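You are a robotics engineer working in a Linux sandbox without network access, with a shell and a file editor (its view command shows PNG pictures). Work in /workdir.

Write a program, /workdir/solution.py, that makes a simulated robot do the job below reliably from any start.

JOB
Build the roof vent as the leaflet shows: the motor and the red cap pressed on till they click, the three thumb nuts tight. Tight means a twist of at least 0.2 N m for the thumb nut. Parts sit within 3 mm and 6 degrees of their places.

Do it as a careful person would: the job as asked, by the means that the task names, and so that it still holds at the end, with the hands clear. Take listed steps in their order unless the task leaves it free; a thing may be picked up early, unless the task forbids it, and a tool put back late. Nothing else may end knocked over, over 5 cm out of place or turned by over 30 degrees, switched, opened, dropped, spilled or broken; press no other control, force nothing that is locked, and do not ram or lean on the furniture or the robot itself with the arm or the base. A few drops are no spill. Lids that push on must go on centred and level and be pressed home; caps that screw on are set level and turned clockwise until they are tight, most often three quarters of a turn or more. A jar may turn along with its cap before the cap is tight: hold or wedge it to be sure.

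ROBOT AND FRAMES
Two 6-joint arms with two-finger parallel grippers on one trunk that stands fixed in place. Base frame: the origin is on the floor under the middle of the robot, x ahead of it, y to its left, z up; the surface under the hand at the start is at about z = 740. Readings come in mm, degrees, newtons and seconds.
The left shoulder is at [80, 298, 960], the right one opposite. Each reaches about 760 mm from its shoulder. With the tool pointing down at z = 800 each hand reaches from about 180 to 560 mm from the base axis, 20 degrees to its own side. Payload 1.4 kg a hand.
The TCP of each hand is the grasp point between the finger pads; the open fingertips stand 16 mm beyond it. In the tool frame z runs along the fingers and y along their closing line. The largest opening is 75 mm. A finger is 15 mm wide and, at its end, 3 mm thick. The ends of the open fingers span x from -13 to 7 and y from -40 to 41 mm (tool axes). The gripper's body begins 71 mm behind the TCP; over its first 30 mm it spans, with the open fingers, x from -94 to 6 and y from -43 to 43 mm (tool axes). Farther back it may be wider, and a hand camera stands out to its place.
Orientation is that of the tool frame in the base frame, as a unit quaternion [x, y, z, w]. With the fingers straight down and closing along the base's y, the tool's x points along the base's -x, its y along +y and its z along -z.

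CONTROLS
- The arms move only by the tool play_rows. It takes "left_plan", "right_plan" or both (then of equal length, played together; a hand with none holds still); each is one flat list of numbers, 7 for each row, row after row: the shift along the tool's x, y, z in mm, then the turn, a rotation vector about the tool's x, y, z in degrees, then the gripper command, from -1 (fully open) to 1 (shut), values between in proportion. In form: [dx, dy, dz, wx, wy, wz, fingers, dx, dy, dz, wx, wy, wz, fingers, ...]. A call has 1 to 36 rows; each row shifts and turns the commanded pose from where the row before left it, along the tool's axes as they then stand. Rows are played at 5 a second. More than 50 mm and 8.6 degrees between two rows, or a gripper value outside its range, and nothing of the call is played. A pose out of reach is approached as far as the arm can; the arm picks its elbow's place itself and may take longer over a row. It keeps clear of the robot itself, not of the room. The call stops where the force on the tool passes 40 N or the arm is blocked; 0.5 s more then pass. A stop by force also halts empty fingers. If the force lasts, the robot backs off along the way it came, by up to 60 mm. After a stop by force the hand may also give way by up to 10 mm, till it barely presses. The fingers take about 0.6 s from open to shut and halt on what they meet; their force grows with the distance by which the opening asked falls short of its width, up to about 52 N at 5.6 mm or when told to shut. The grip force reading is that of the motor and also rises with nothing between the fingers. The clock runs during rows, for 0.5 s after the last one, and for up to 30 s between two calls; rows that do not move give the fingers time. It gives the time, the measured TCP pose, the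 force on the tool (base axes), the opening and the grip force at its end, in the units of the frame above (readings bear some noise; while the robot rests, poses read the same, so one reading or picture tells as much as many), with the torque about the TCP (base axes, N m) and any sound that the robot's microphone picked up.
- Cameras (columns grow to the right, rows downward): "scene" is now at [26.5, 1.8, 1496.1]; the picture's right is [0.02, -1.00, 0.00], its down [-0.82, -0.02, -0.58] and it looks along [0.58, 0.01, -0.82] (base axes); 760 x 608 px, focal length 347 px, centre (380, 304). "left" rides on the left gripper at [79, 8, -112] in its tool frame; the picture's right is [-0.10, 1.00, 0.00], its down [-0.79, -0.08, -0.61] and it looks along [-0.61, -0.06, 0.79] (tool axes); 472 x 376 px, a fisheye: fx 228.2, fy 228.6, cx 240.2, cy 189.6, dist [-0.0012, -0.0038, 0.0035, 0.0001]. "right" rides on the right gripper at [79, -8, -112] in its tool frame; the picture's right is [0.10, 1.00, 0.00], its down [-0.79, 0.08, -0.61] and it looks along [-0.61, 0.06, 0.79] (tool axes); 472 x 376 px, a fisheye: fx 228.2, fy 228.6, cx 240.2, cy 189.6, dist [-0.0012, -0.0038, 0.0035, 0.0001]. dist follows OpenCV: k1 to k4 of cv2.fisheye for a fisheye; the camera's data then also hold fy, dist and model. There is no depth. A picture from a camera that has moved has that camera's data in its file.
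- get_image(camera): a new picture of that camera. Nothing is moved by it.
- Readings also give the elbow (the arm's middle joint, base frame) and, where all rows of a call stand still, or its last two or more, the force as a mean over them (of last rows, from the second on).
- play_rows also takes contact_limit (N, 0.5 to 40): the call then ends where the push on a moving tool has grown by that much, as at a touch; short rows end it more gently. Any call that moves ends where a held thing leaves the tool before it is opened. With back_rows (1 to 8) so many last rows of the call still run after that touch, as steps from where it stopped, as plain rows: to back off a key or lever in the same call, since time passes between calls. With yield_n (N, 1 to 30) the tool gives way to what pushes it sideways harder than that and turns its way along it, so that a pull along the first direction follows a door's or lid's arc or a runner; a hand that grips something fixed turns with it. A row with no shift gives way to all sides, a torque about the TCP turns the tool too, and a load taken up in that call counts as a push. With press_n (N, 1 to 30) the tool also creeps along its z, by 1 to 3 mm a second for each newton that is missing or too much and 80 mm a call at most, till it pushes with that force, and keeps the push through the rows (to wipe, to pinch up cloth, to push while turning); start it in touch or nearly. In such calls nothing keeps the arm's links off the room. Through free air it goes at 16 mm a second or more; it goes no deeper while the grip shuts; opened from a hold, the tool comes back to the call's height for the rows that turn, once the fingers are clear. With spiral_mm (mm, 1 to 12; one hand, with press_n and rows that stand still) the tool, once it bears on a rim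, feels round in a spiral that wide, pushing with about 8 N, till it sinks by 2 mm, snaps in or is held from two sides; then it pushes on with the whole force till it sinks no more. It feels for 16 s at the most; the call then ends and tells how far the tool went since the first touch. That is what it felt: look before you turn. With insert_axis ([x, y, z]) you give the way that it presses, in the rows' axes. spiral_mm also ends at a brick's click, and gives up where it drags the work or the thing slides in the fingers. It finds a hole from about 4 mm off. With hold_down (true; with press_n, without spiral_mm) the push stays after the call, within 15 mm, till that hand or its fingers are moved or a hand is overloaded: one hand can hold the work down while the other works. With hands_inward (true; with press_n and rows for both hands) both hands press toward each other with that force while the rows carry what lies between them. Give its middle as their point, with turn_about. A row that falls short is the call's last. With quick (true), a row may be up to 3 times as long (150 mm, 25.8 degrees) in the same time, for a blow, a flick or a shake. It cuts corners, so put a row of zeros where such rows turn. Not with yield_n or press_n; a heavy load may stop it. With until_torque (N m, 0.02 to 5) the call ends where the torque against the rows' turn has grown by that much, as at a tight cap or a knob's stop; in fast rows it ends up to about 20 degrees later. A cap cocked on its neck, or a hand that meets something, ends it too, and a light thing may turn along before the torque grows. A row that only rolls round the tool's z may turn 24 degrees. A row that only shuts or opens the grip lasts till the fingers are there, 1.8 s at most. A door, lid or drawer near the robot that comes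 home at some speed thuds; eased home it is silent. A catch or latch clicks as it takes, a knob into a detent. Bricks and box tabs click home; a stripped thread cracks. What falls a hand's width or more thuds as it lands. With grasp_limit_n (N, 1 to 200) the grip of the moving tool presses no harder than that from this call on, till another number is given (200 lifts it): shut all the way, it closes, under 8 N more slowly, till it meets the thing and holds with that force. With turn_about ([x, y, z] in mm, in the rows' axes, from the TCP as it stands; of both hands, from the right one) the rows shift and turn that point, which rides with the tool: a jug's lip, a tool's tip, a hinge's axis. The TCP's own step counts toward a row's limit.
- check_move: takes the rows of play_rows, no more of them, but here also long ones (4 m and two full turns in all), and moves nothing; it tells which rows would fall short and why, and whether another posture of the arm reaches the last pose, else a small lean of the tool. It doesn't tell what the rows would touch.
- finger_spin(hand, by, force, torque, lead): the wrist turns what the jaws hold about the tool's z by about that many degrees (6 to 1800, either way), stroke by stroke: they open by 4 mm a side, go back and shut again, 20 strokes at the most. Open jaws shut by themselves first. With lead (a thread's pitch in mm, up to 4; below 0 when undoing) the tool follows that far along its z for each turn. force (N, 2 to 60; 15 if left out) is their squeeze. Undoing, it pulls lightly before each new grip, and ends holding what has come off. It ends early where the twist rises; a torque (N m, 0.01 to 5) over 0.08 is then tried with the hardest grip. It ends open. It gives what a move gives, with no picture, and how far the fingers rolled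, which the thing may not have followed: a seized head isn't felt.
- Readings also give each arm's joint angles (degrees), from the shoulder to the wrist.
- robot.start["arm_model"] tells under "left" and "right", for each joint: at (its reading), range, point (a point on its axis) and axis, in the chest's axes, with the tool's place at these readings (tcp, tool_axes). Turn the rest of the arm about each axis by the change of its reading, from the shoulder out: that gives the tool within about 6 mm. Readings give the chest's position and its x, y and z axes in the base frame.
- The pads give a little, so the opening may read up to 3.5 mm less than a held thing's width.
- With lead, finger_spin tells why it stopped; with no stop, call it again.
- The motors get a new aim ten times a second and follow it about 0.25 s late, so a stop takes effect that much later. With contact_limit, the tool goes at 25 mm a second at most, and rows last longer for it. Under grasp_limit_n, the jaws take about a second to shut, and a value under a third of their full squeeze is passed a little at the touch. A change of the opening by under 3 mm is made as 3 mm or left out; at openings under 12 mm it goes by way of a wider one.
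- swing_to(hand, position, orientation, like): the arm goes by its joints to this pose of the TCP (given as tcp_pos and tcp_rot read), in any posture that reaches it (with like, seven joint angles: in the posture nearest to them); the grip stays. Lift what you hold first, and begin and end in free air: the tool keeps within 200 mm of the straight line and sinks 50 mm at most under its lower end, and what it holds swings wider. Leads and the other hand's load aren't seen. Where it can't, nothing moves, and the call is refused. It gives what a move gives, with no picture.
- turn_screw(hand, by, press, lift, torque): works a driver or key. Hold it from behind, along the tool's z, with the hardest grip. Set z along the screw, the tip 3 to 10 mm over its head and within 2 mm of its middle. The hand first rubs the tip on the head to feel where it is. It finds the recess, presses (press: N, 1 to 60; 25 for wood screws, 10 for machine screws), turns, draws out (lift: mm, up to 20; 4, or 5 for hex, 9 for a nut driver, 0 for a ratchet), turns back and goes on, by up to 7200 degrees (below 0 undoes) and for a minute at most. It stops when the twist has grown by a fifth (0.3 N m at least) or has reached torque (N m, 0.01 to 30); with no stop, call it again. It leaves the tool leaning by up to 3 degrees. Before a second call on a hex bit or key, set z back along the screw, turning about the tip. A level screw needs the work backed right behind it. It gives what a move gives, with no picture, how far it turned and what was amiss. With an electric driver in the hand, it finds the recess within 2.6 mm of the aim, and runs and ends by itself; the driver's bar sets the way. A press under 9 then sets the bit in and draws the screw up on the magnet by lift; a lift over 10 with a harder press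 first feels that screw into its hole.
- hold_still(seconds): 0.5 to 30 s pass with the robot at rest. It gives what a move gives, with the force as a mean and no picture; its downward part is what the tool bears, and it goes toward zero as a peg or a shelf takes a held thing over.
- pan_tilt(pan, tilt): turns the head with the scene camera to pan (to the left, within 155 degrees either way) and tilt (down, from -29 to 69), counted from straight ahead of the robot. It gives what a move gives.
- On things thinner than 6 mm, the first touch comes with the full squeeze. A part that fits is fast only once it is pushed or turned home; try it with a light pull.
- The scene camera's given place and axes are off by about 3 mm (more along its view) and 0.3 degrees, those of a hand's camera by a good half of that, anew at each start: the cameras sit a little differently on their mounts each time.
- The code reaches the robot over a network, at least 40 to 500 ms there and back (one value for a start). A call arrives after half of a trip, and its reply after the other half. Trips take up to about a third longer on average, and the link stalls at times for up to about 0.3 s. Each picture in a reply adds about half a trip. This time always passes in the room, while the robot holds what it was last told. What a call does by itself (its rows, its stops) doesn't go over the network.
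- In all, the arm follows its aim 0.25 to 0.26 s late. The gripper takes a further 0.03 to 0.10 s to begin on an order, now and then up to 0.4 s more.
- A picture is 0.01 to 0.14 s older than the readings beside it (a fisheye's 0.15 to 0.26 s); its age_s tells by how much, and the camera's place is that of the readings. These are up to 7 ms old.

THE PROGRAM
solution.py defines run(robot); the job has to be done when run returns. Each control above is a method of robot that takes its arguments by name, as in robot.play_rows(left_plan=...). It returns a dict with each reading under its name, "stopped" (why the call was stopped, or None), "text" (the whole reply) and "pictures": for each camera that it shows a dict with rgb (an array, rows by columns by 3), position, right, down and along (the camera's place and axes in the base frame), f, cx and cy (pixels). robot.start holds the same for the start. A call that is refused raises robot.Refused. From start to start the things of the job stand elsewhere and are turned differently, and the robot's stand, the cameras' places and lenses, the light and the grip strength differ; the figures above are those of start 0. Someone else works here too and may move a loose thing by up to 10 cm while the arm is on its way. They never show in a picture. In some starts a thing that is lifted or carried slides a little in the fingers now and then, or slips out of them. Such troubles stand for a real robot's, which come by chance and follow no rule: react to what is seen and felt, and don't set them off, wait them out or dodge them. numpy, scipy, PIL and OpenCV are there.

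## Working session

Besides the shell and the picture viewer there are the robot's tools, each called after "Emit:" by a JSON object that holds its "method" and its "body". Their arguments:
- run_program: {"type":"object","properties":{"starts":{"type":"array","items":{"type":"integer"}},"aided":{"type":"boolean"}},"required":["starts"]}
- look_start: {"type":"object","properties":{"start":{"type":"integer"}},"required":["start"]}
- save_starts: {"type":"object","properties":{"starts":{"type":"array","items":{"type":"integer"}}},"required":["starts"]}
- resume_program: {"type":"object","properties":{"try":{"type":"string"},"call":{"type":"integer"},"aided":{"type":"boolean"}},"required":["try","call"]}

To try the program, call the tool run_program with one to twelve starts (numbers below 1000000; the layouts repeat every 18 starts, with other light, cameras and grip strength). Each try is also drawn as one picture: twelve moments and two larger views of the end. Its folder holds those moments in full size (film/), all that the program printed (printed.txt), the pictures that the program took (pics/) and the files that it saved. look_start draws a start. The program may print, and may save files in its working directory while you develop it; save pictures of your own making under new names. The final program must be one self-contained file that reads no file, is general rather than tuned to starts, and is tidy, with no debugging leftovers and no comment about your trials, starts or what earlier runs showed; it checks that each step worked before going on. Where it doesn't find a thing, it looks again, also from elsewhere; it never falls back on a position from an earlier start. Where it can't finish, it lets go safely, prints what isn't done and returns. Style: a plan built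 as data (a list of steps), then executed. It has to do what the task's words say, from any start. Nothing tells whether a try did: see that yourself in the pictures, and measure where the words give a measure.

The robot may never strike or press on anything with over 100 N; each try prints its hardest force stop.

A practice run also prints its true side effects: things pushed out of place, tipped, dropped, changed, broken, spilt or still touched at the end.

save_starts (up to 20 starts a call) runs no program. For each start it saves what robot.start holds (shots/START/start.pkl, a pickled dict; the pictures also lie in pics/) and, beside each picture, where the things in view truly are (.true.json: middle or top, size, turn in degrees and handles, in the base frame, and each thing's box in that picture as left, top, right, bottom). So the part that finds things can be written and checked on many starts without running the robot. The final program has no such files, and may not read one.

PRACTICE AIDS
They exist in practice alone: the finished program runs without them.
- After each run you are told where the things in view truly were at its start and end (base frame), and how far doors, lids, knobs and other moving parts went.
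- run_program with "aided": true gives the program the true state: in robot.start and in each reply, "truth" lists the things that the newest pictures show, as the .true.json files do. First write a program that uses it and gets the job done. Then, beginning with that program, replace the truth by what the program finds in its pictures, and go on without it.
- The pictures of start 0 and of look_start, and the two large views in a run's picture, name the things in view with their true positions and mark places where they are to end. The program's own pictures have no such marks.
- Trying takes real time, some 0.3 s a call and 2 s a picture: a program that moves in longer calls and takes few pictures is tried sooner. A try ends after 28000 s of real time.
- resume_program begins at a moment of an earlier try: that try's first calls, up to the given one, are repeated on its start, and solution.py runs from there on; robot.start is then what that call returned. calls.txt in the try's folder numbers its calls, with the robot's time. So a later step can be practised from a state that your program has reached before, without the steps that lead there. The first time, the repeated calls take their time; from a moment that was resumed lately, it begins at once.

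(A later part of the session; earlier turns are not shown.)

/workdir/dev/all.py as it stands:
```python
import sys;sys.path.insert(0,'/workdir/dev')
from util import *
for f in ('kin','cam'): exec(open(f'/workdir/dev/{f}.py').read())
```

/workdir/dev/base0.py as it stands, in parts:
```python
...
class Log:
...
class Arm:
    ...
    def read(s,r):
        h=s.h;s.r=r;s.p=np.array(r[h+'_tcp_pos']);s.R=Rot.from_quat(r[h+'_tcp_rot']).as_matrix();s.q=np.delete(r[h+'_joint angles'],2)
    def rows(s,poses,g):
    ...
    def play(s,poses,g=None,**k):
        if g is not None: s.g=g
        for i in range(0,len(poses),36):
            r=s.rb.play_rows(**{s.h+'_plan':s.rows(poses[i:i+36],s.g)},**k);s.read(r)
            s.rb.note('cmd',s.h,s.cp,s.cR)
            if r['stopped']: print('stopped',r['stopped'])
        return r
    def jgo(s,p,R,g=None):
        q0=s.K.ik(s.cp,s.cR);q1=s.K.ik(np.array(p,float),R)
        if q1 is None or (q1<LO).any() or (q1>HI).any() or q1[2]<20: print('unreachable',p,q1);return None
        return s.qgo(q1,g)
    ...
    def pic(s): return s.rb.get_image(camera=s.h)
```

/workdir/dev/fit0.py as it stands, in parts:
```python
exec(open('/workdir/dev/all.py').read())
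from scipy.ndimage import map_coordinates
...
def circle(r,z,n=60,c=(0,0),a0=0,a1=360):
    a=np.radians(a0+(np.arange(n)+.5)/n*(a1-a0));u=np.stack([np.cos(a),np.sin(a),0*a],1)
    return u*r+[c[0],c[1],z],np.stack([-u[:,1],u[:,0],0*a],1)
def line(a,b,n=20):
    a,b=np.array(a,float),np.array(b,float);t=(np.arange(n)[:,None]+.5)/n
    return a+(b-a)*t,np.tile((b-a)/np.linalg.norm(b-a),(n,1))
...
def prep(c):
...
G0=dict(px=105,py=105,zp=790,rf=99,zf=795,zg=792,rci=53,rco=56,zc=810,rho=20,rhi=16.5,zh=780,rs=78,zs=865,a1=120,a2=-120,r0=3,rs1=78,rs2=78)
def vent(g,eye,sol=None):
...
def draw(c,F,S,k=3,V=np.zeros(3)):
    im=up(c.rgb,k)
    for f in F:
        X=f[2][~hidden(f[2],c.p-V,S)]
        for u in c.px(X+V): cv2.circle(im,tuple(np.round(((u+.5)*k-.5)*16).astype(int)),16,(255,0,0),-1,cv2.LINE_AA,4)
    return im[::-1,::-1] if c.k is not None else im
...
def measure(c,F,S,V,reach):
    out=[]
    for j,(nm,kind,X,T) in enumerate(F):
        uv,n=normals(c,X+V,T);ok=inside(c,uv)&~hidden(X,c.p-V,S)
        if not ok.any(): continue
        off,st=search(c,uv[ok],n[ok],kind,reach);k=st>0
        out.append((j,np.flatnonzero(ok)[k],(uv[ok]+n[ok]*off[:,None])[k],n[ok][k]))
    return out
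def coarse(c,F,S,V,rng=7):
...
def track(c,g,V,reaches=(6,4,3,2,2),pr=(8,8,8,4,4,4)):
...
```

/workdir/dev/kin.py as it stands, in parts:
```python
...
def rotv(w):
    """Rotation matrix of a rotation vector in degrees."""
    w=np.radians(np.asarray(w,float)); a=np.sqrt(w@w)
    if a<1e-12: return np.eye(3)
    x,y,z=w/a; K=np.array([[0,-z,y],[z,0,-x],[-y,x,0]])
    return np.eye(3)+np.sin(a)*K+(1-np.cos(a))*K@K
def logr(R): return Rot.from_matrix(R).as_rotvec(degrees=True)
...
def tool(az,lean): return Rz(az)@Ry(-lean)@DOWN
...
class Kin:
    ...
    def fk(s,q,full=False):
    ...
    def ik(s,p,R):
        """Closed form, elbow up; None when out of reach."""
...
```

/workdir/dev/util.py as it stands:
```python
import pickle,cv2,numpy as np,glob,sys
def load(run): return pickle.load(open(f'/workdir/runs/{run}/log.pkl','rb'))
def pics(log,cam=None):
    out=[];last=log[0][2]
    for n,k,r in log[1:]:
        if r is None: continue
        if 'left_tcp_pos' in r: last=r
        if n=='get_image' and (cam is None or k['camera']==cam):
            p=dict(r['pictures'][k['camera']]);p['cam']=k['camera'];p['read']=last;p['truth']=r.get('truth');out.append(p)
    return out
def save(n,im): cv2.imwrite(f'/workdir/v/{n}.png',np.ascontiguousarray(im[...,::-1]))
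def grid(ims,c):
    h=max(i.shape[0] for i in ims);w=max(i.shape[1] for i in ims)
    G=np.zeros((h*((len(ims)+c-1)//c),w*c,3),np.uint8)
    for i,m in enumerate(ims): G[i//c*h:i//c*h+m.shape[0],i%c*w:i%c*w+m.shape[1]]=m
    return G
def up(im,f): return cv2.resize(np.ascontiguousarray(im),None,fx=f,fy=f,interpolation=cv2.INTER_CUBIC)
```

View /workdir/v/a.png

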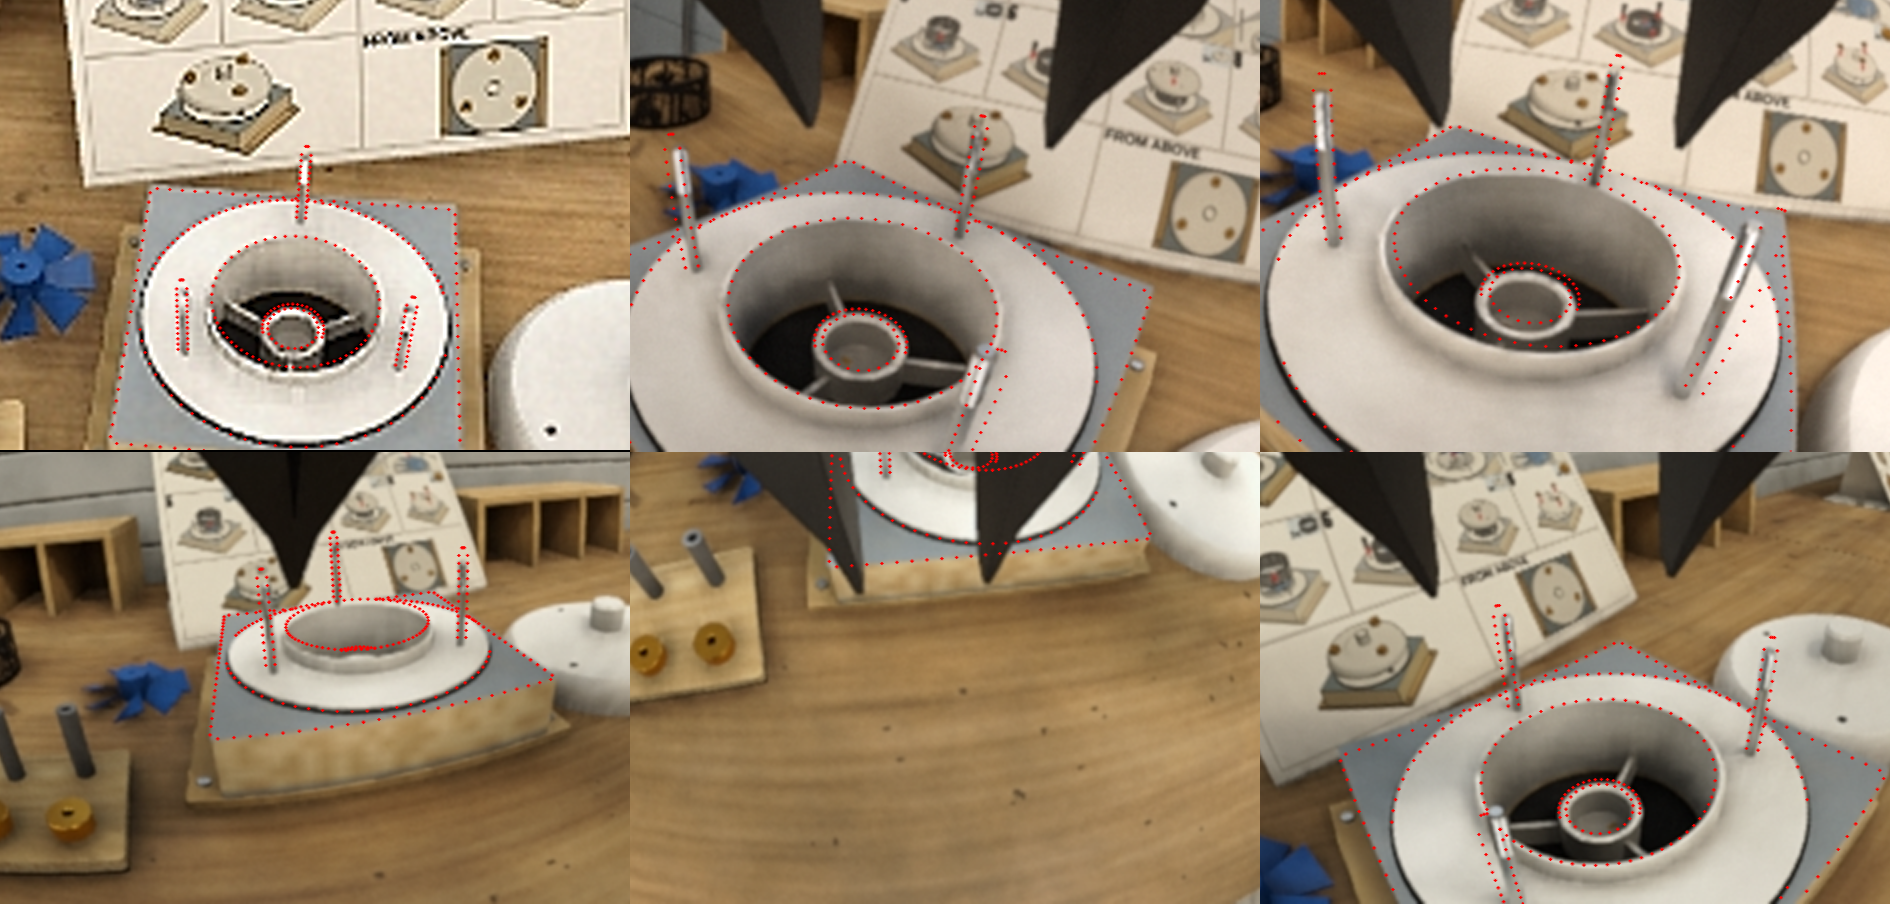

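```bash
cd /workdir; cat > dev/ba.py <<'E'
exec(open('/workdir/dev/fit0.py').read())
V=np.array([575,0,0.]);C=[]
P=pics(load('005_start0'))
for i in (4,5,6,7,8,9,13,15,18,19,20,21,22): C.append(prep(Cam(P[i])))
for s in range(9):
    P=pics(load(f'004_start{s}'))
    for i in (1,2,4,5): C.append(prep(Cam(P[i])))
g=dict(G0);g.update(zs=858,zh=778)
for c in C:
    c.p0,c.R0=c.p.copy(),c.R.copy()
    F,S,_=vent(g,c.p-V);coarse(c,F,S,V,7);track(c,g,V)
keys=[k for k in g if k not in('px','zp')]
for reach in (6,5,4,3,3,2,2,2):
    H=np.eye(len(keys)+3)*.01;b=np.zeros(len(keys)+3);allr={};loc=[]
    for c in C:
        eye=c.p-V;F,S,h=vent(g,eye);M=measure(c,F,S,V,reach)
        U=np.vstack([m[2] for m in M]);N=np.vstack([m[3] for m in M])
        def pts(gg):
            F=vent(gg,eye,h)[0];return np.vstack([F[j][2][i] for j,i,_,_ in M])+V
        X=pts(g);res=lambda X,x:((c.px(X,c.p+x[:3],rotv(x[3:])@c.R)-U)*N).sum(1)
        z=np.zeros(6);r=res(X,z)
        Jc=np.stack([(res(X,1e-3*e)-r)/1e-3 for e in np.eye(6)],1)
        Jg=np.stack([(res(pts({**g,k:g[k]+1e-3}),z)-r)/1e-3 for k in keys]+[N[:,0],N[:,1],((c.px(X)-c.c)*N).sum(1)/228],1)
        if reach>2: Jg[:,-3:]=0
        sc=max(reach/5,.35);w=1/(1+(r/sc)**2)/sc**2
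        A=np.linalg.inv(Jc.T@(Jc*w[:,None])+np.eye(6)*.01);B=Jc.T@(Jg*w[:,None]);bc=Jc.T@(w*r)
        H+=Jg.T@(Jg*w[:,None])-B.T@A@B;b+=Jg.T@(w*r)-B.T@A@bc;loc.append((A,B,bc))
        o=0
        for j,i,_,_ in M: allr.setdefault(F[j][0],[]).extend(r[o:o+len(i)]);o+=len(i)
    if reach==2: print('intrinsics step',-np.linalg.solve(H,b)[-3:],np.sqrt(np.diag(np.linalg.inv(H)))[-3:])
    d=np.r_[-np.linalg.solve(H[:-3,:-3],b[:-3]),0,0,0]
    for k,v in zip(keys,d): g[k]+=v
    for c,(A,B,bc) in zip(C,loc):
        x=-A@(bc+B@d);c.p=c.p+x[:3];c.R=rotv(x[3:])@c.R
        if reach>3: track(c,g,V,(5,3))
print({k:round(float(v),2) for k,v in g.items()})
print({k:(len(v),np.median(v).round(2).item(),np.median(np.abs(v)).round(2).item()) for k,v in allr.items()})
for c in C:
    r,H=track(c,g,V,(2,2));print(len(r),np.median(abs(r)).round(2),c.p-c.p0,logr(c.R@c.R0.T),np.sqrt(np.diag(np.linalg.inv(H))))
pickle.dump(g,open('g.pkl','wb'))
save('a',grid([draw(C[i],*vent(g,C[i].p-V)[:2],3,V)[550:1128,280:1100] for i in (0,3,8,11)],2))
E
time python3 dev/ba.py
```

```text
intrinsics step [ 1.43 -1.63 -0.34] [0.46 0.56 0.21]
intrinsics step [ 1.52 -1.7  -0.37] [0.45 0.56 0.21]
intrinsics step [ 1.48 -1.67 -0.37] [0.45 0.55 0.21]
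{'px': 105.0, 'py': 105.17, 'zp': 790.0, 'rf': 96.98, 'zf': 793.74, 'zg': 792.2, 'rci': 53.94, 'rco': 56.0, 'zc': 803.89, 'rho': 20.97, 'rhi': 15.49, 'zh': 771.1, 'rs': 76.44, 'zs': 854.15, 'a1': 120.03, 'a2': -120.09, 'r0': 2.7, 'rs1': 76.02, 'rs2': 76.22}
{'plinth': (3771, -0.01, 0.12), 'ffar': (2061, 0.0, 0.1), 'fnear': (1190, -0.01, 0.08), 'cnear': (1225, 0.02, 0.14), 'cfar': (1391, 0.04, 0.18), 'hout': (1042, -0.06, 0.2), 'hin': (1020, 0.06, 0.24), 'stud': (2876, 0.0, 0.31), 'stop': (360, -0.3, 0.65)}
290 0.21 [ 3.99 -4.15 -6.78] [-4.07  0.38  2.22] [0.16 0.15 0.21 0.05 0.05 0.05]
117 0.15 [ 1.45 -7.83 -6.95] [-4.96  1.33  2.  ] [0.42 0.5  0.33 0.08 0.12 0.13]
158 0.17 [ 1.85  1.42 -5.49] [-3.19 -1.06  1.61] [0.44 0.27 0.3  0.1  0.07 0.12]
309 0.19 [ 4.43 -6.77 -6.21] [-4.34  0.81  2.84] [0.12 0.16 0.16 0.04 0.05 0.06]
238 0.16 [ 2.1  -1.81 -7.15] [-4.23  0.49  2.31] [0.3  0.43 0.27 0.08 0.07 0.1 ]
263 0.15 [ 0.72  1.15 -2.43] [-2.46  1.58  3.3 ] [0.33 0.35 0.57 0.08 0.08 0.08]
317 0.18 [-1.35  3.96 -2.41] [ 0.56  0.97 -1.25] [0.29 0.54 0.44 0.07 0.06 0.09]
317 0.17 [-1.25  4.07 -2.88] [ 0.5   0.97 -1.25] [0.29 0.53 0.43 0.07 0.06 0.09]
302 0.17 [-1.    5.65 -5.08] [ 0.31  0.29 -1.18] [0.21 0.22 0.25 0.06 0.06 0.06]
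106 0.09 [-1.12  8.76 -4.06] [ 0.72  0.79 -1.83] [0.55 0.63 0.47 0.09 0.15 0.16]
154 0.14 [-2.11  2.64 -4.08] [ 0.01 -0.41 -1.3 ] [0.52 0.3  0.35 0.1  0.08 0.13]
307 0.19 [-0.22  6.17 -4.48] [ 0.44  0.62 -1.43] [0.14 0.19 0.18 0.04 0.05 0.06]
249 0.18 [-2.36  3.44 -6.16] [ 0.48  0.36 -1.48] [0.3  0.33 0.32 0.08 0.08 0.08]
301 0.16 [ 5.27 -0.53 -4.15] [-2.62  0.54  3.43] [0.48 0.51 0.93 0.11 0.12 0.08]
349 0.18 [ 4.86 -3.18 -4.6 ] [-3.42  0.26  2.8 ] [0.31 0.32 0.47 0.08 0.08 0.06]
305 0.18 [ 0.1   2.96 -3.62] [-0.49  0.51 -1.3 ] [0.47 0.53 1.   0.11 0.11 0.09]
353 0.12 [-1.06  4.36 -4.9 ] [ 0.02  0.16 -1.3 ] [0.29 0.33 0.44 0.08 0.07 0.06]
312 0.14 [-10.76   8.44  -5.13] [ 1.09 -1.59 -3.83] [0.45 0.53 0.93 0.11 0.1  0.08]
349 0.12 [-11.36   7.36  -3.8 ] [ 1.76 -0.85 -3.58] [0.3  0.34 0.48 0.08 0.07 0.07]
307 0.12 [-6.27 -5.06 -5.63] [ 1.12 -2.26  0.48] [0.44 0.52 0.87 0.1  0.1  0.08]
350 0.13 [-6.99 -5.08 -3.92] [ 0.85 -1.99  0.96] [0.28 0.33 0.47 0.08 0.07 0.07]
324 0.18 [-2.05  2.17 -6.71] [ 1.01 -3.45  2.24] [0.47 0.51 0.86 0.11 0.11 0.08]
348 0.17 [-2.49  0.99 -3.94] [ 0.55 -3.62  2.  ] [0.32 0.34 0.47 0.08 0.08 0.07]
298 0.14 [-1.19  2.18 -1.78] [ 2.15  1.33 -0.32] [0.48 0.55 0.89 0.1  0.1  0.08]
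355 0.15 [-2.2   3.72 -3.39] [2.39 1.48 0.07] [0.29 0.32 0.49 0.08 0.08 0.06]
302 0.13 [-1.63  0.71 -7.93] [ 1.2  -0.57 -0.09] [0.48 0.53 0.85 0.11 0.1  0.09]
351 0.13 [-1.48 -2.   -4.84] [0.8  0.06 0.15] [0.3  0.32 0.48 0.08 0.08 0.06]
310 0.18 [-8.45 -0.64 -3.81] [-2.07 -0.56  1.73] [0.48 0.56 1.02 0.11 0.11 0.09]
353 0.14 [-9.41  0.31 -4.23] [-2.14 -0.22  1.22] [0.29 0.34 0.49 0.08 0.08 0.07]
301 0.26 [-7.96  7.62 -3.45] [-0.59 -1.   -2.84] [0.52 0.59 1.09 0.12 0.13 0.09]
343 0.21 [-8.24  6.03 -4.95] [ 0.39 -0.57 -2.78] [0.32 0.35 0.48 0.08 0.08 0.07]
299 0.17 [ 1.38  3.24 -1.48] [ 0.46  2.03 -0.43] [0.47 0.52 0.94 0.11 0.11 0.08]
354 0.16 [-0.22  5.87 -2.26] [ 1.06  2.11 -0.5 ] [0.3  0.33 0.49 0.08 0.08 0.06]
293 0.14 [-3.85 -1.52 -2.92] [ 0.75  1.86 -1.25] [0.48 0.58 0.95 0.11 0.11 0.09]
351 0.14 [-4.42 -4.15 -3.96] [ 0.62  2.18 -0.77] [0.3  0.34 0.52 0.08 0.08 0.06]
308 0.19 [-5.19 -0.56 -4.48] [ 0.12 -0.19  2.18] [0.45 0.53 0.89 0.11 0.1  0.08]
353 0.13 [-5.81 -0.19 -4.66] [-0.26  0.26  2.2 ] [0.29 0.33 0.48 0.08 0.08 0.06]
300 0.15 [-2.72 -1.68 -5.89] [ 0.33 -0.51  0.82] [0.48 0.53 0.89 0.11 0.1  0.08]
349 0.17 [-3.28 -2.87 -4.62] [-0.1  -0.52  0.67] [0.3  0.33 0.46 0.08 0.07 0.06]
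349 0.19 [-22.77 -12.81 -12.94] [-4.7  -6.89  3.58] [0.45 0.54 0.9  0.1  0.1  0.08]
337 0.14 [-23.72 -14.06  -7.19] [-5.69 -5.97  3.09] [0.3  0.38 0.46 0.07 0.08 0.08]
313 0.13 [-11.84   5.78  -7.13] [ 1.36 -4.   -1.53] [0.45 0.51 0.89 0.1  0.1  0.08]
346 0.13 [-11.8    4.9   -3.61] [ 1.98 -3.48 -1.63] [0.31 0.34 0.47 0.08 0.07 0.07]
300 0.11 [-2.84 -2.46 -2.49] [ 1.45 -0.21 -0.61] [0.46 0.53 0.89 0.11 0.1  0.08]
353 0.13 [-4.18 -0.88 -3.24] [ 1.69 -0.14 -0.38] [0.29 0.33 0.48 0.08 0.08 0.06]
298 0.14 [-1.79  1.87 -3.67] [-0.64  1.48 -1.17] [0.48 0.57 1.03 0.12 0.12 0.09]
349 0.12 [-2.54 -0.37 -5.23] [-0.59  1.68 -1.13] [0.3  0.33 0.47 0.08 0.08 0.06]
292 0.13 [4.1  0.53 0.8 ] [ 3.27  1.49 -1.21] [0.47 0.54 0.94 0.11 0.11 0.08]
356 0.13 [ 1.44  2.29 -1.96] [ 3.56  1.29 -0.62] [0.28 0.31 0.45 0.07 0.07 0.06]
real	0m23.042s
user	0m22.636s
sys	0m0.596s
```

View /workdir/v/a.png

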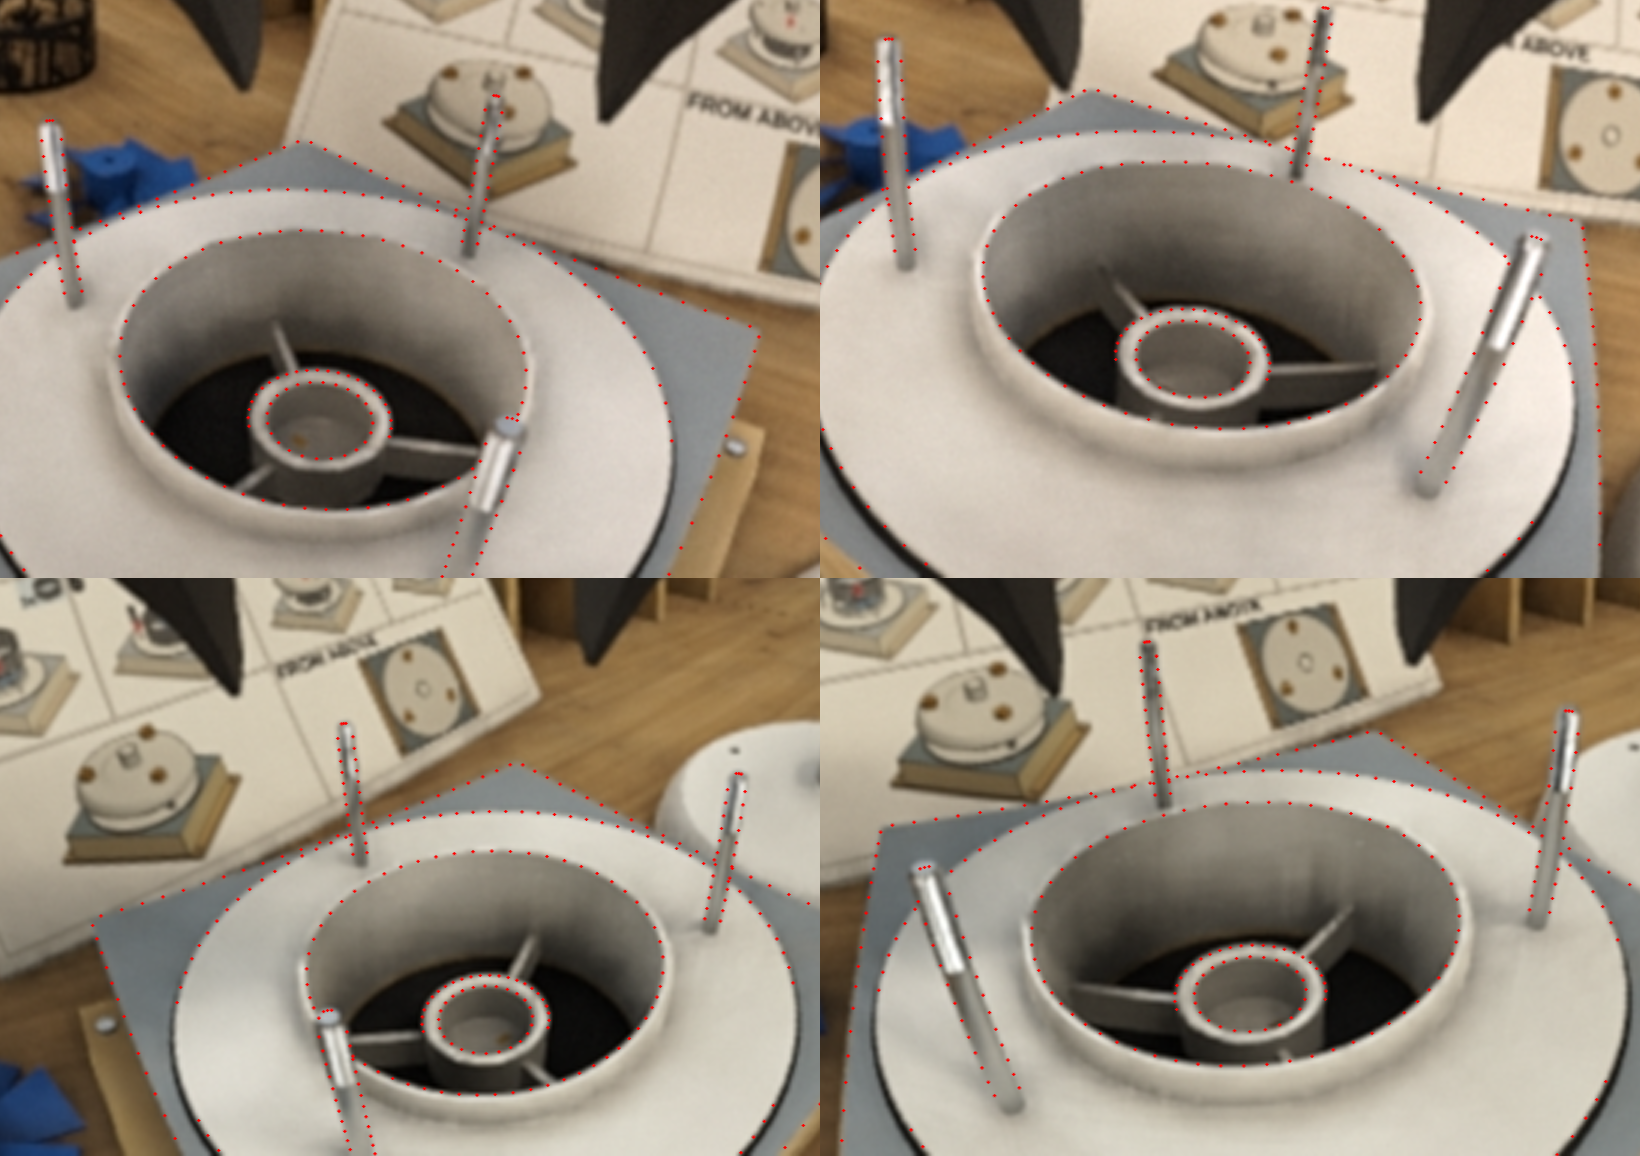

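```bash
cd /workdir; cat > dev/fr.py <<'E'
exec(open('/workdir/dev/all.py').read())
import matplotlib;matplotlib.use('Agg');import matplotlib.pyplot as plt
D=[]
for run in ['005_start0']+[f'004_start{s}' for s in range(9)]:
    log=load(run);prev={h:np.delete(log[0][2][h+'_joint angles'],2) for h in('left','right')}
    for i,(n,k,r) in enumerate(log):
        if n=='note' and k[0]=='cmd':
            h=k[1];K=Kin(h);r=log[i-1][2];qc=K.ik(k[2],k[3]);q=np.delete(r[h+'_joint angles'],2)
            J=K.fk(q,True)[2].copy();J[:3]*=180/np.pi/1000
            tau=J.T@np.r_[r[h+'_mean force'],r[h+'_torque']]
            D.append((h=='left',qc-prev[h],qc-q,tau,q,run));prev[h]=qc
fig,ax=plt.subplots(2,6,figsize=(18,6))
for j in range(6):
    for l,c in((0,'r'),(1,'b')):
        for big,m in ((1,'o'),(0,'+')):
            d=[x for x in D if x[0]==l and (x[5][:3]=='005')==big]
            ax[0,j].plot([np.clip(x[1][j],-20,20) for x in d],[x[2][j] for x in d],c+m,ms=4);ax[1,j].plot([x[2][j] for x in d],[x[3][j] for x in d],c+m,ms=4)
    ax[0,j].grid();ax[1,j].grid()
plt.tight_layout();plt.savefig('v/a.png',dpi=85)
E
python3 dev/fr.py
```

```text
Traceback (most recent call last):
  File "/workdir/dev/fr.py", line 2, in <module>
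    import matplotlib;matplotlib.use('Agg');import matplotlib.pyplot as plt
    ^^^^^^^^^^^^^^^^^
ModuleNotFoundError: No module named 'matplotlib'
```

View /workdir/v/a.png

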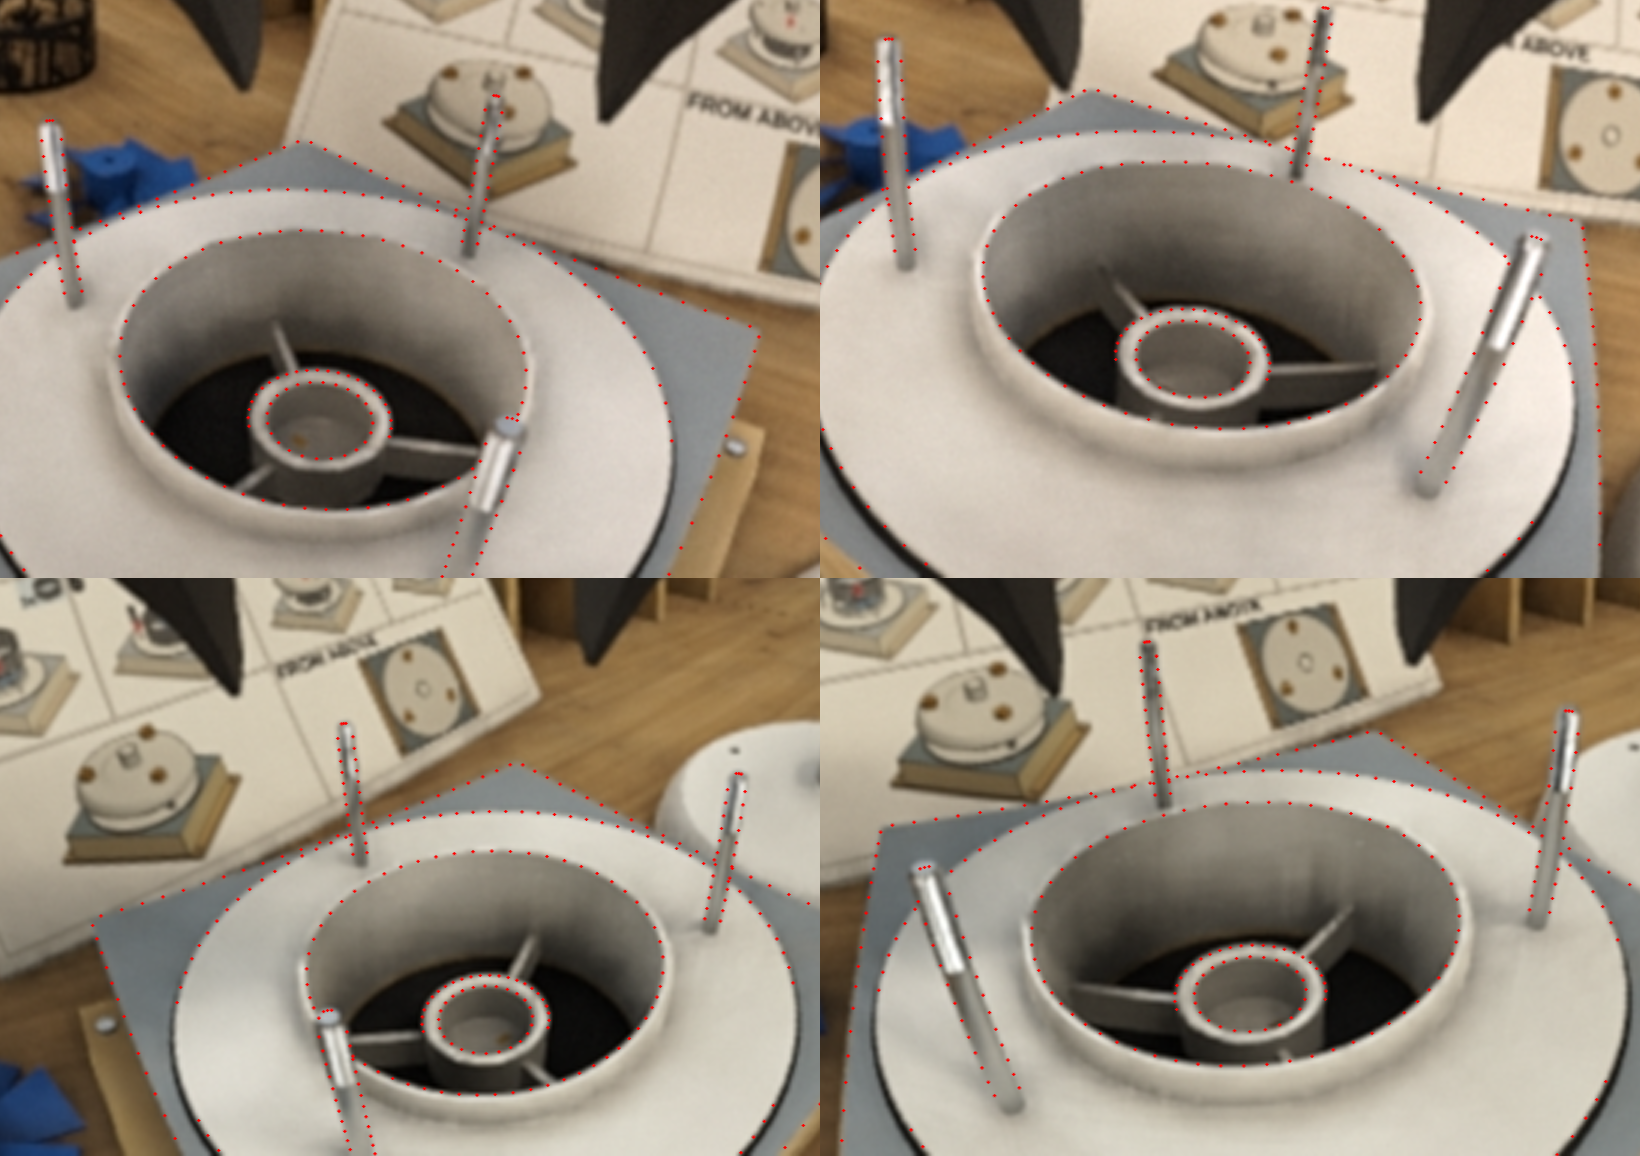

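```bash
cd /workdir; cat >> dev/util.py <<'E'
def plot(series,title='',w=280,h=230,lines=False):
    im=np.full((h,w,3),255,np.uint8);cols=[(220,0,0),(0,0,220),(0,150,0),(230,140,0),(150,0,150),(0,150,150),(0,0,0)]
    S=[(np.asarray(x,float),np.asarray(y,float)) for x,y in series if len(x)]
    x0,x1=min(x.min() for x,y in S),max(x.max() for x,y in S)+1e-9;y0,y1=min(y.min() for x,y in S),max(y.max() for x,y in S)+1e-9
    f=lambda x,y:(int(8+(x-x0)/(x1-x0)*(w-16)),int(h-18-(y-y0)/(y1-y0)*(h-36)))
    cv2.line(im,f(x0,0),f(x1,0),(190,190,190));cv2.line(im,f(0,y0),f(0,y1),(190,190,190))
    for (x,y),c in zip(S,cols*3):
        P=[f(a,b) for a,b in zip(x,y)]
        for p in P: cv2.circle(im,p,2,c,-1)
        if lines: cv2.polylines(im,[np.array(P)],False,c)
    cv2.putText(im,f'{title} y[{y0:.2f},{y1:.2f}]',(4,12),0,.42,(0,0,0));cv2.putText(im,f'x[{x0:.2f},{x1:.2f}]',(4,h-4),0,.42,(0,0,0));cv2.rectangle(im,(0,0),(w-1,h-1),(0,0,0))
    return im
E
python3 - <<'E'
s=open('/workdir/dev/fr.py').read()
s=s.replace("import matplotlib;matplotlib.use('Agg');import matplotlib.pyplot as plt\n","")
s=s[:s.index('fig,ax')]+'''
G=[[x for x in D if x[0]==l and (x[5][:3]=='005')==b] for b in(0,1) for l in(0,1)]
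save('a',grid([plot([([np.clip(x[1][j],-20,20) for x in d],[x[2][j] for x in d]) for d in G],f'lag{j}') for j in range(6)]+[plot([([x[2][j] for x in d],[x[3][j] for x in d]) for d in G],f'tau{j}') for j in range(6)],6))
'''
open('/workdir/dev/fr.py','w').write(s)
E
python3 dev/fr.py
```

```text
(no output)
```

View /workdir/v/a.png

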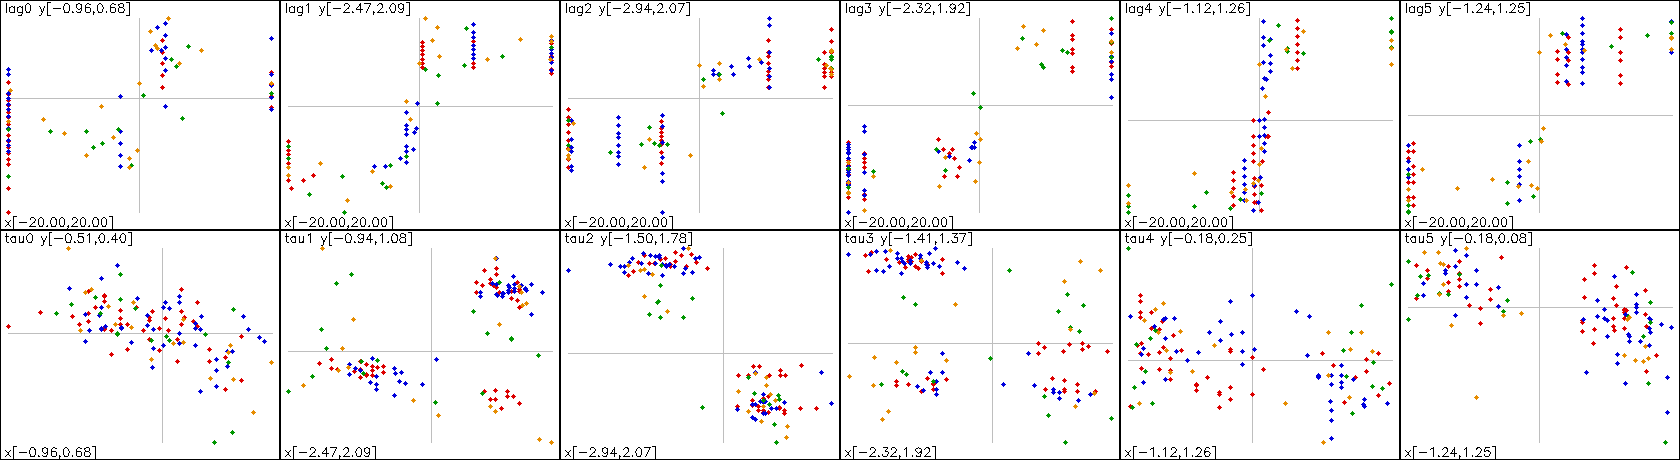

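```bash
cd /workdir; cat > dev/e3.py <<'E'
def run(robot):
    rb=Log(robot);L,R=Arm(rb,'left'),Arm(rb,'right')
    R.jgo([260,-400,1000],tool(-10,0))
    L.jgo([450,100,950],tool(-20,30))
    L.jgo([545,20,895],tool(-20,36));L.pic()
    q0=L.K.ik(L.cp,L.cR);amp=np.array([1.2,2.6,-2.6,2.6,2.2,2.2])
    seq=list(np.arange(1,9)/8)+list(np.arange(7,-9,-1)/8)+list(np.arange(-7,1)/8)
    for i,a in enumerate(seq):
        L.play([L.K.fk(q0+amp*a)])
        if i%2: L.pic()
    rb.hold_still(seconds=5);L.pic()
    # dither
    for rep in range(4):
        q1=q0+np.array([1,.5,-.5,1,1,1])*(rep%2*2-1)
        L.play([L.K.fk(q1+amp*a) for a in (1,1,-.85,-.85,.7,.7,-.55,-.55,.4,.4,-.25,-.25,.1,0)]);L.pic()
    L.jgo([450,100,950],tool(-20,30))
    R.jgo([420,-100,950],tool(65,40))
    L.jgo([470,70,880],tool(-25,45));R.pic();L.pic()
    L.jgo([470,70,880],tool(-25,45),g=1);R.pic();L.pic()
    L.jgo([470,70,880],tool(-25,45),g=0);R.pic();L.pic()
    L.jgo([540,40,880],tool(-25,50),g=-1);R.pic();L.pic()
    L.jgo([450,30,870],tool(-70,30),g=-1);R.pic();L.pic()
    rb.save()
E
cat dev/kin.py dev/base0.py dev/e3.py > solution.py
```

```text
(no output)
```

Emit:
{"method": "run_program", "body": {"starts": [3]}}

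```text
start 3: the program ran to its end; ended at 74 s after 79 calls; force stops 0; side effects: none; picture: runs/006_start3/film.png
truly, at the start (base frame, mm): fan wheel middle [667.0, 208.0, 752.0], turned -80.0 degrees; fly screen middle [611.0, 362.0, 764.0], turned -78.0 degrees; vent dome middle [561.0, -284.0, 768.0], turned -88.0 degrees; spacer sleeve middle [494.0, 260.0, 777.0], turned -89.0 degrees; spacer sleeve middle [495.0, 210.0, 777.0], turned -89.0 degrees; spacer sleeve middle [495.0, 160.0, 777.0], turned -89.0 degrees; fan motor middle [489.0, 312.0, 786.0], turned -89.0 degrees; shaft cap middle [434.0, 311.0, 761.0], turned -89.0 degrees; thumb nut middle [438.0, 259.0, 759.0], turned -89.0 degrees; thumb nut middle [439.0, 209.0, 759.0], turned -89.0 degrees; thumb nut middle [439.0, 159.0, 759.0], turned -89.0 degrees; parts board middle [466.0, 235.0, 752.0], turned -89.0 degrees
truly, at the end (base frame, mm): fan wheel middle [667.0, 208.0, 752.0], turned -80.0 degrees; fly screen middle [611.0, 362.0, 764.0], turned -78.0 degrees; vent dome middle [561.0, -284.0, 768.0], turned -88.0 degrees; spacer sleeve middle [494.0, 260.0, 777.0], turned -89.0 degrees; spacer sleeve middle [495.0, 210.0, 777.0], turned -89.0 degrees; spacer sleeve middle [495.0, 160.0, 777.0], turned -89.0 degrees; fan motor middle [489.0, 312.0, 786.0], turned -89.0 degrees; shaft cap middle [434.0, 311.0, 761.0], turned -89.0 degrees; thumb nut middle [438.0, 259.0, 759.0], turned -89.0 degrees; thumb nut middle [439.0, 209.0, 759.0], turned -89.0 degrees; thumb nut middle [439.0, 159.0, 759.0], turned -89.0 degrees; parts board middle [466.0, 235.0, 752.0], turned -89.0 degrees; leaflet middle [856.0, 14.0, 873.0], turned -93.0 degrees
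```

```bash
cd /workdir; cat runs/006*/printed.txt; cat > dev/fr2.py <<'E'
exec(open('/workdir/dev/fit0.py').read())
log=load('006_start3');K=Kin('left');D=[];g=pickle.load(open('g.pkl','rb'));V=np.array([575,0,0.]);T=[]
off=None
for i,(n,k,r) in enumerate(log):
    if n=='note' and k[0]=='cmd' and k[1]=='left':
        r=log[i-1][2];qc=K.ik(k[2],k[3]);q=np.delete(r['left_joint angles'],2);D.append((qc,q,r['left_tcp_pos'],r['left_contact_force'],r['t']))
    if n=='hold_still': print('hold',r['left_joint angles'],D[-1][1])
    if n=='get_image' and k['camera']=='left' and len(D)<39:
        c=prep(Cam(r['pictures']['left']));p0,R0=c.p.copy(),c.R.copy();F,S,_=vent(g,c.p-V);coarse(c,F,S,V,7);track(c,g,V)
        p,R=K.fk(D[-1][1]);p=np.array(D[-1][2]);tp=c.p+c.R@R0.T@(p-p0);T.append((len(D),tp-p,logr(c.R@R0.T)))
        print(len(D),'true-read',tp-p,logr(c.R@R0.T),'lag',D[-1][0]-D[-1][1],D[-1][3])
d=D[1:34];print(np.diff([x[4] for x in d])[:4])
save('a',grid([plot([([x[0][j]-d[0][0][j] for x in d],[x[1][j]-d[0][0][j] for x in d])],f'q{j}',lines=True) for j in range(6)],6))
P=pics(log,'right');save('b',grid([up(p['rgb'][::-1,::-1][60:376,30:440],1.5) for p in P],3))
E
python3 dev/fr2.py
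```

```text
2 true-read [-7.85  0.79 -2.33] [-2.19 -0.21  1.15] lag [ 0.44  0.92 -0.8  -1.8   1.08  0.73] [-3.9, 3.3, -0.2]
4 true-read [-7.57  1.06 -1.49] [-2.26 -0.3   1.16] lag [ 0.64  1.57 -0.95 -1.15  1.13  1.18] [-3.3, 4.0, 0.0]
6 true-read [-7.6   0.8  -1.56] [-2.4  -0.32  0.98] lag [ 0.54  1.22 -0.4  -0.6   1.18  1.13] [-5.4, 3.5, -1.4]
8 true-read [-7.04  1.07 -1.53] [-2.31 -0.29  1.07] lag [ 0.64  1.87 -1.15  0.05  1.43  1.18] [-3.2, 2.6, 0.3]
10 true-read [-7.1   1.16 -1.28] [-2.38 -0.36  1.06] lag [ 0.34  1.82 -1.7   0.7   0.88  1.13] [-3.9, 4.0, -0.8]
12 true-read [-7.31  0.49 -1.84] [-2.35 -0.32  1.1 ] lag [ 0.14  0.87 -0.35 -0.05  0.33  0.38] [-3.9, 3.9, -0.6]
14 true-read [-7.64 -0.44 -1.99] [-2.35 -0.32  1.06] lag [-0.06  0.32  0.2  -0.6  -0.12 -0.07] [-1.3, 0.8, -0.5]
16 true-read [-8.55 -1.42 -2.37] [-2.24 -0.32  0.99] lag [-0.16 -0.33  0.75 -1.15 -0.57 -0.62] [1.6, -1.0, 1.2]
18 true-read [-8.79 -1.72 -2.21] [-2.25 -0.39  1.03] lag [-0.46 -0.88  1.4  -1.8  -1.02 -0.97] [3.2, -2.1, 1.1]
20 true-read [-9.19 -1.69 -2.56] [-2.08 -0.24  1.04] lag [-0.76 -1.53  1.35 -1.75 -1.27 -1.22] [3.8, -2.5, 0.9]
22 true-read [-9.39 -1.68 -3.04] [-1.98 -0.14  1.12] lag [-0.76 -1.98  0.5  -1.4  -1.22 -1.27] [4.7, -3.7, -0.9]
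24 true-read [-9.23 -2.49 -2.26] [-2.06 -0.19  1.02] lag [-0.56 -2.63  1.15 -1.85 -0.97 -1.02] [3.4, -2.9, 0.1]
26 true-read [-9.22 -2.04 -4.33] [-1.98  0.1   1.13] lag [-0.76 -2.68  1.5  -2.   -1.32 -0.97] [5.7, -3.2, 0.8]
28 true-read [-8.67 -1.66 -2.39] [-2.12 -0.2   0.94] lag [-0.46 -1.63  0.25 -0.65 -0.77 -0.42] [3.8, -1.5, -0.8]
30 true-read [-8.34 -1.16 -2.38] [-2.19 -0.2   0.91] lag [-0.16 -0.98 -0.4  -0.1  -0.32  0.13] [2.1, -1.5, 0.7]
32 true-read [-7.7   0.32 -1.9 ] [-2.24 -0.26  1.05] lag [-0.06 -0.43 -0.95  0.55  0.13  0.58] [0.8, 0.6, 0.1]
34 true-read [-9.91  1.9  -6.07] [-1.96  0.12  1.02] lag [ 0.14  0.12 -1.    0.9   0.68  0.93] [-3.7, 2.7, -1.8]
hold [31.1, 44.5, 0.0, 67.0, 32.6, 95.9, 8.2] [31.1 44.6 67.3 32.6 95.9  8.2]
34 true-read [-7.65  0.34 -1.86] [-2.29 -0.34  1.07] lag [ 0.14  0.12 -1.    0.9   0.68  0.93] [-3.7, 2.7, -1.8]
35 true-read [-8.31 -0.2  -1.98] [-2.26 -0.31  0.94] lag [ 0.04 -0.58 -0.7   0.1  -0.02  0.03] [-0.2, 0.7, -0.2]
36 true-read [-8.2  -0.98 -2.1 ] [-2.25 -0.31  0.98] lag [ 0.04 -0.28  0.2  -0.5  -0.02  0.03] [1.7, -1.1, 0.9]
37 true-read [-8.1  -0.21 -1.97] [-2.18 -0.31  1.03] lag [-0.06 -0.48 -0.4  -0.4  -0.12  0.13] [-0.4, -0.2, -0.7]
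38 true-read [-7.76 -0.04 -2.65] [-2.31 -0.32  1.09] lag [ 0.04 -0.78 -0.1  -0.2  -0.22 -0.07] [1.4, -1.3, 0.2]
[1.2 0.8 1.  0.9]
```

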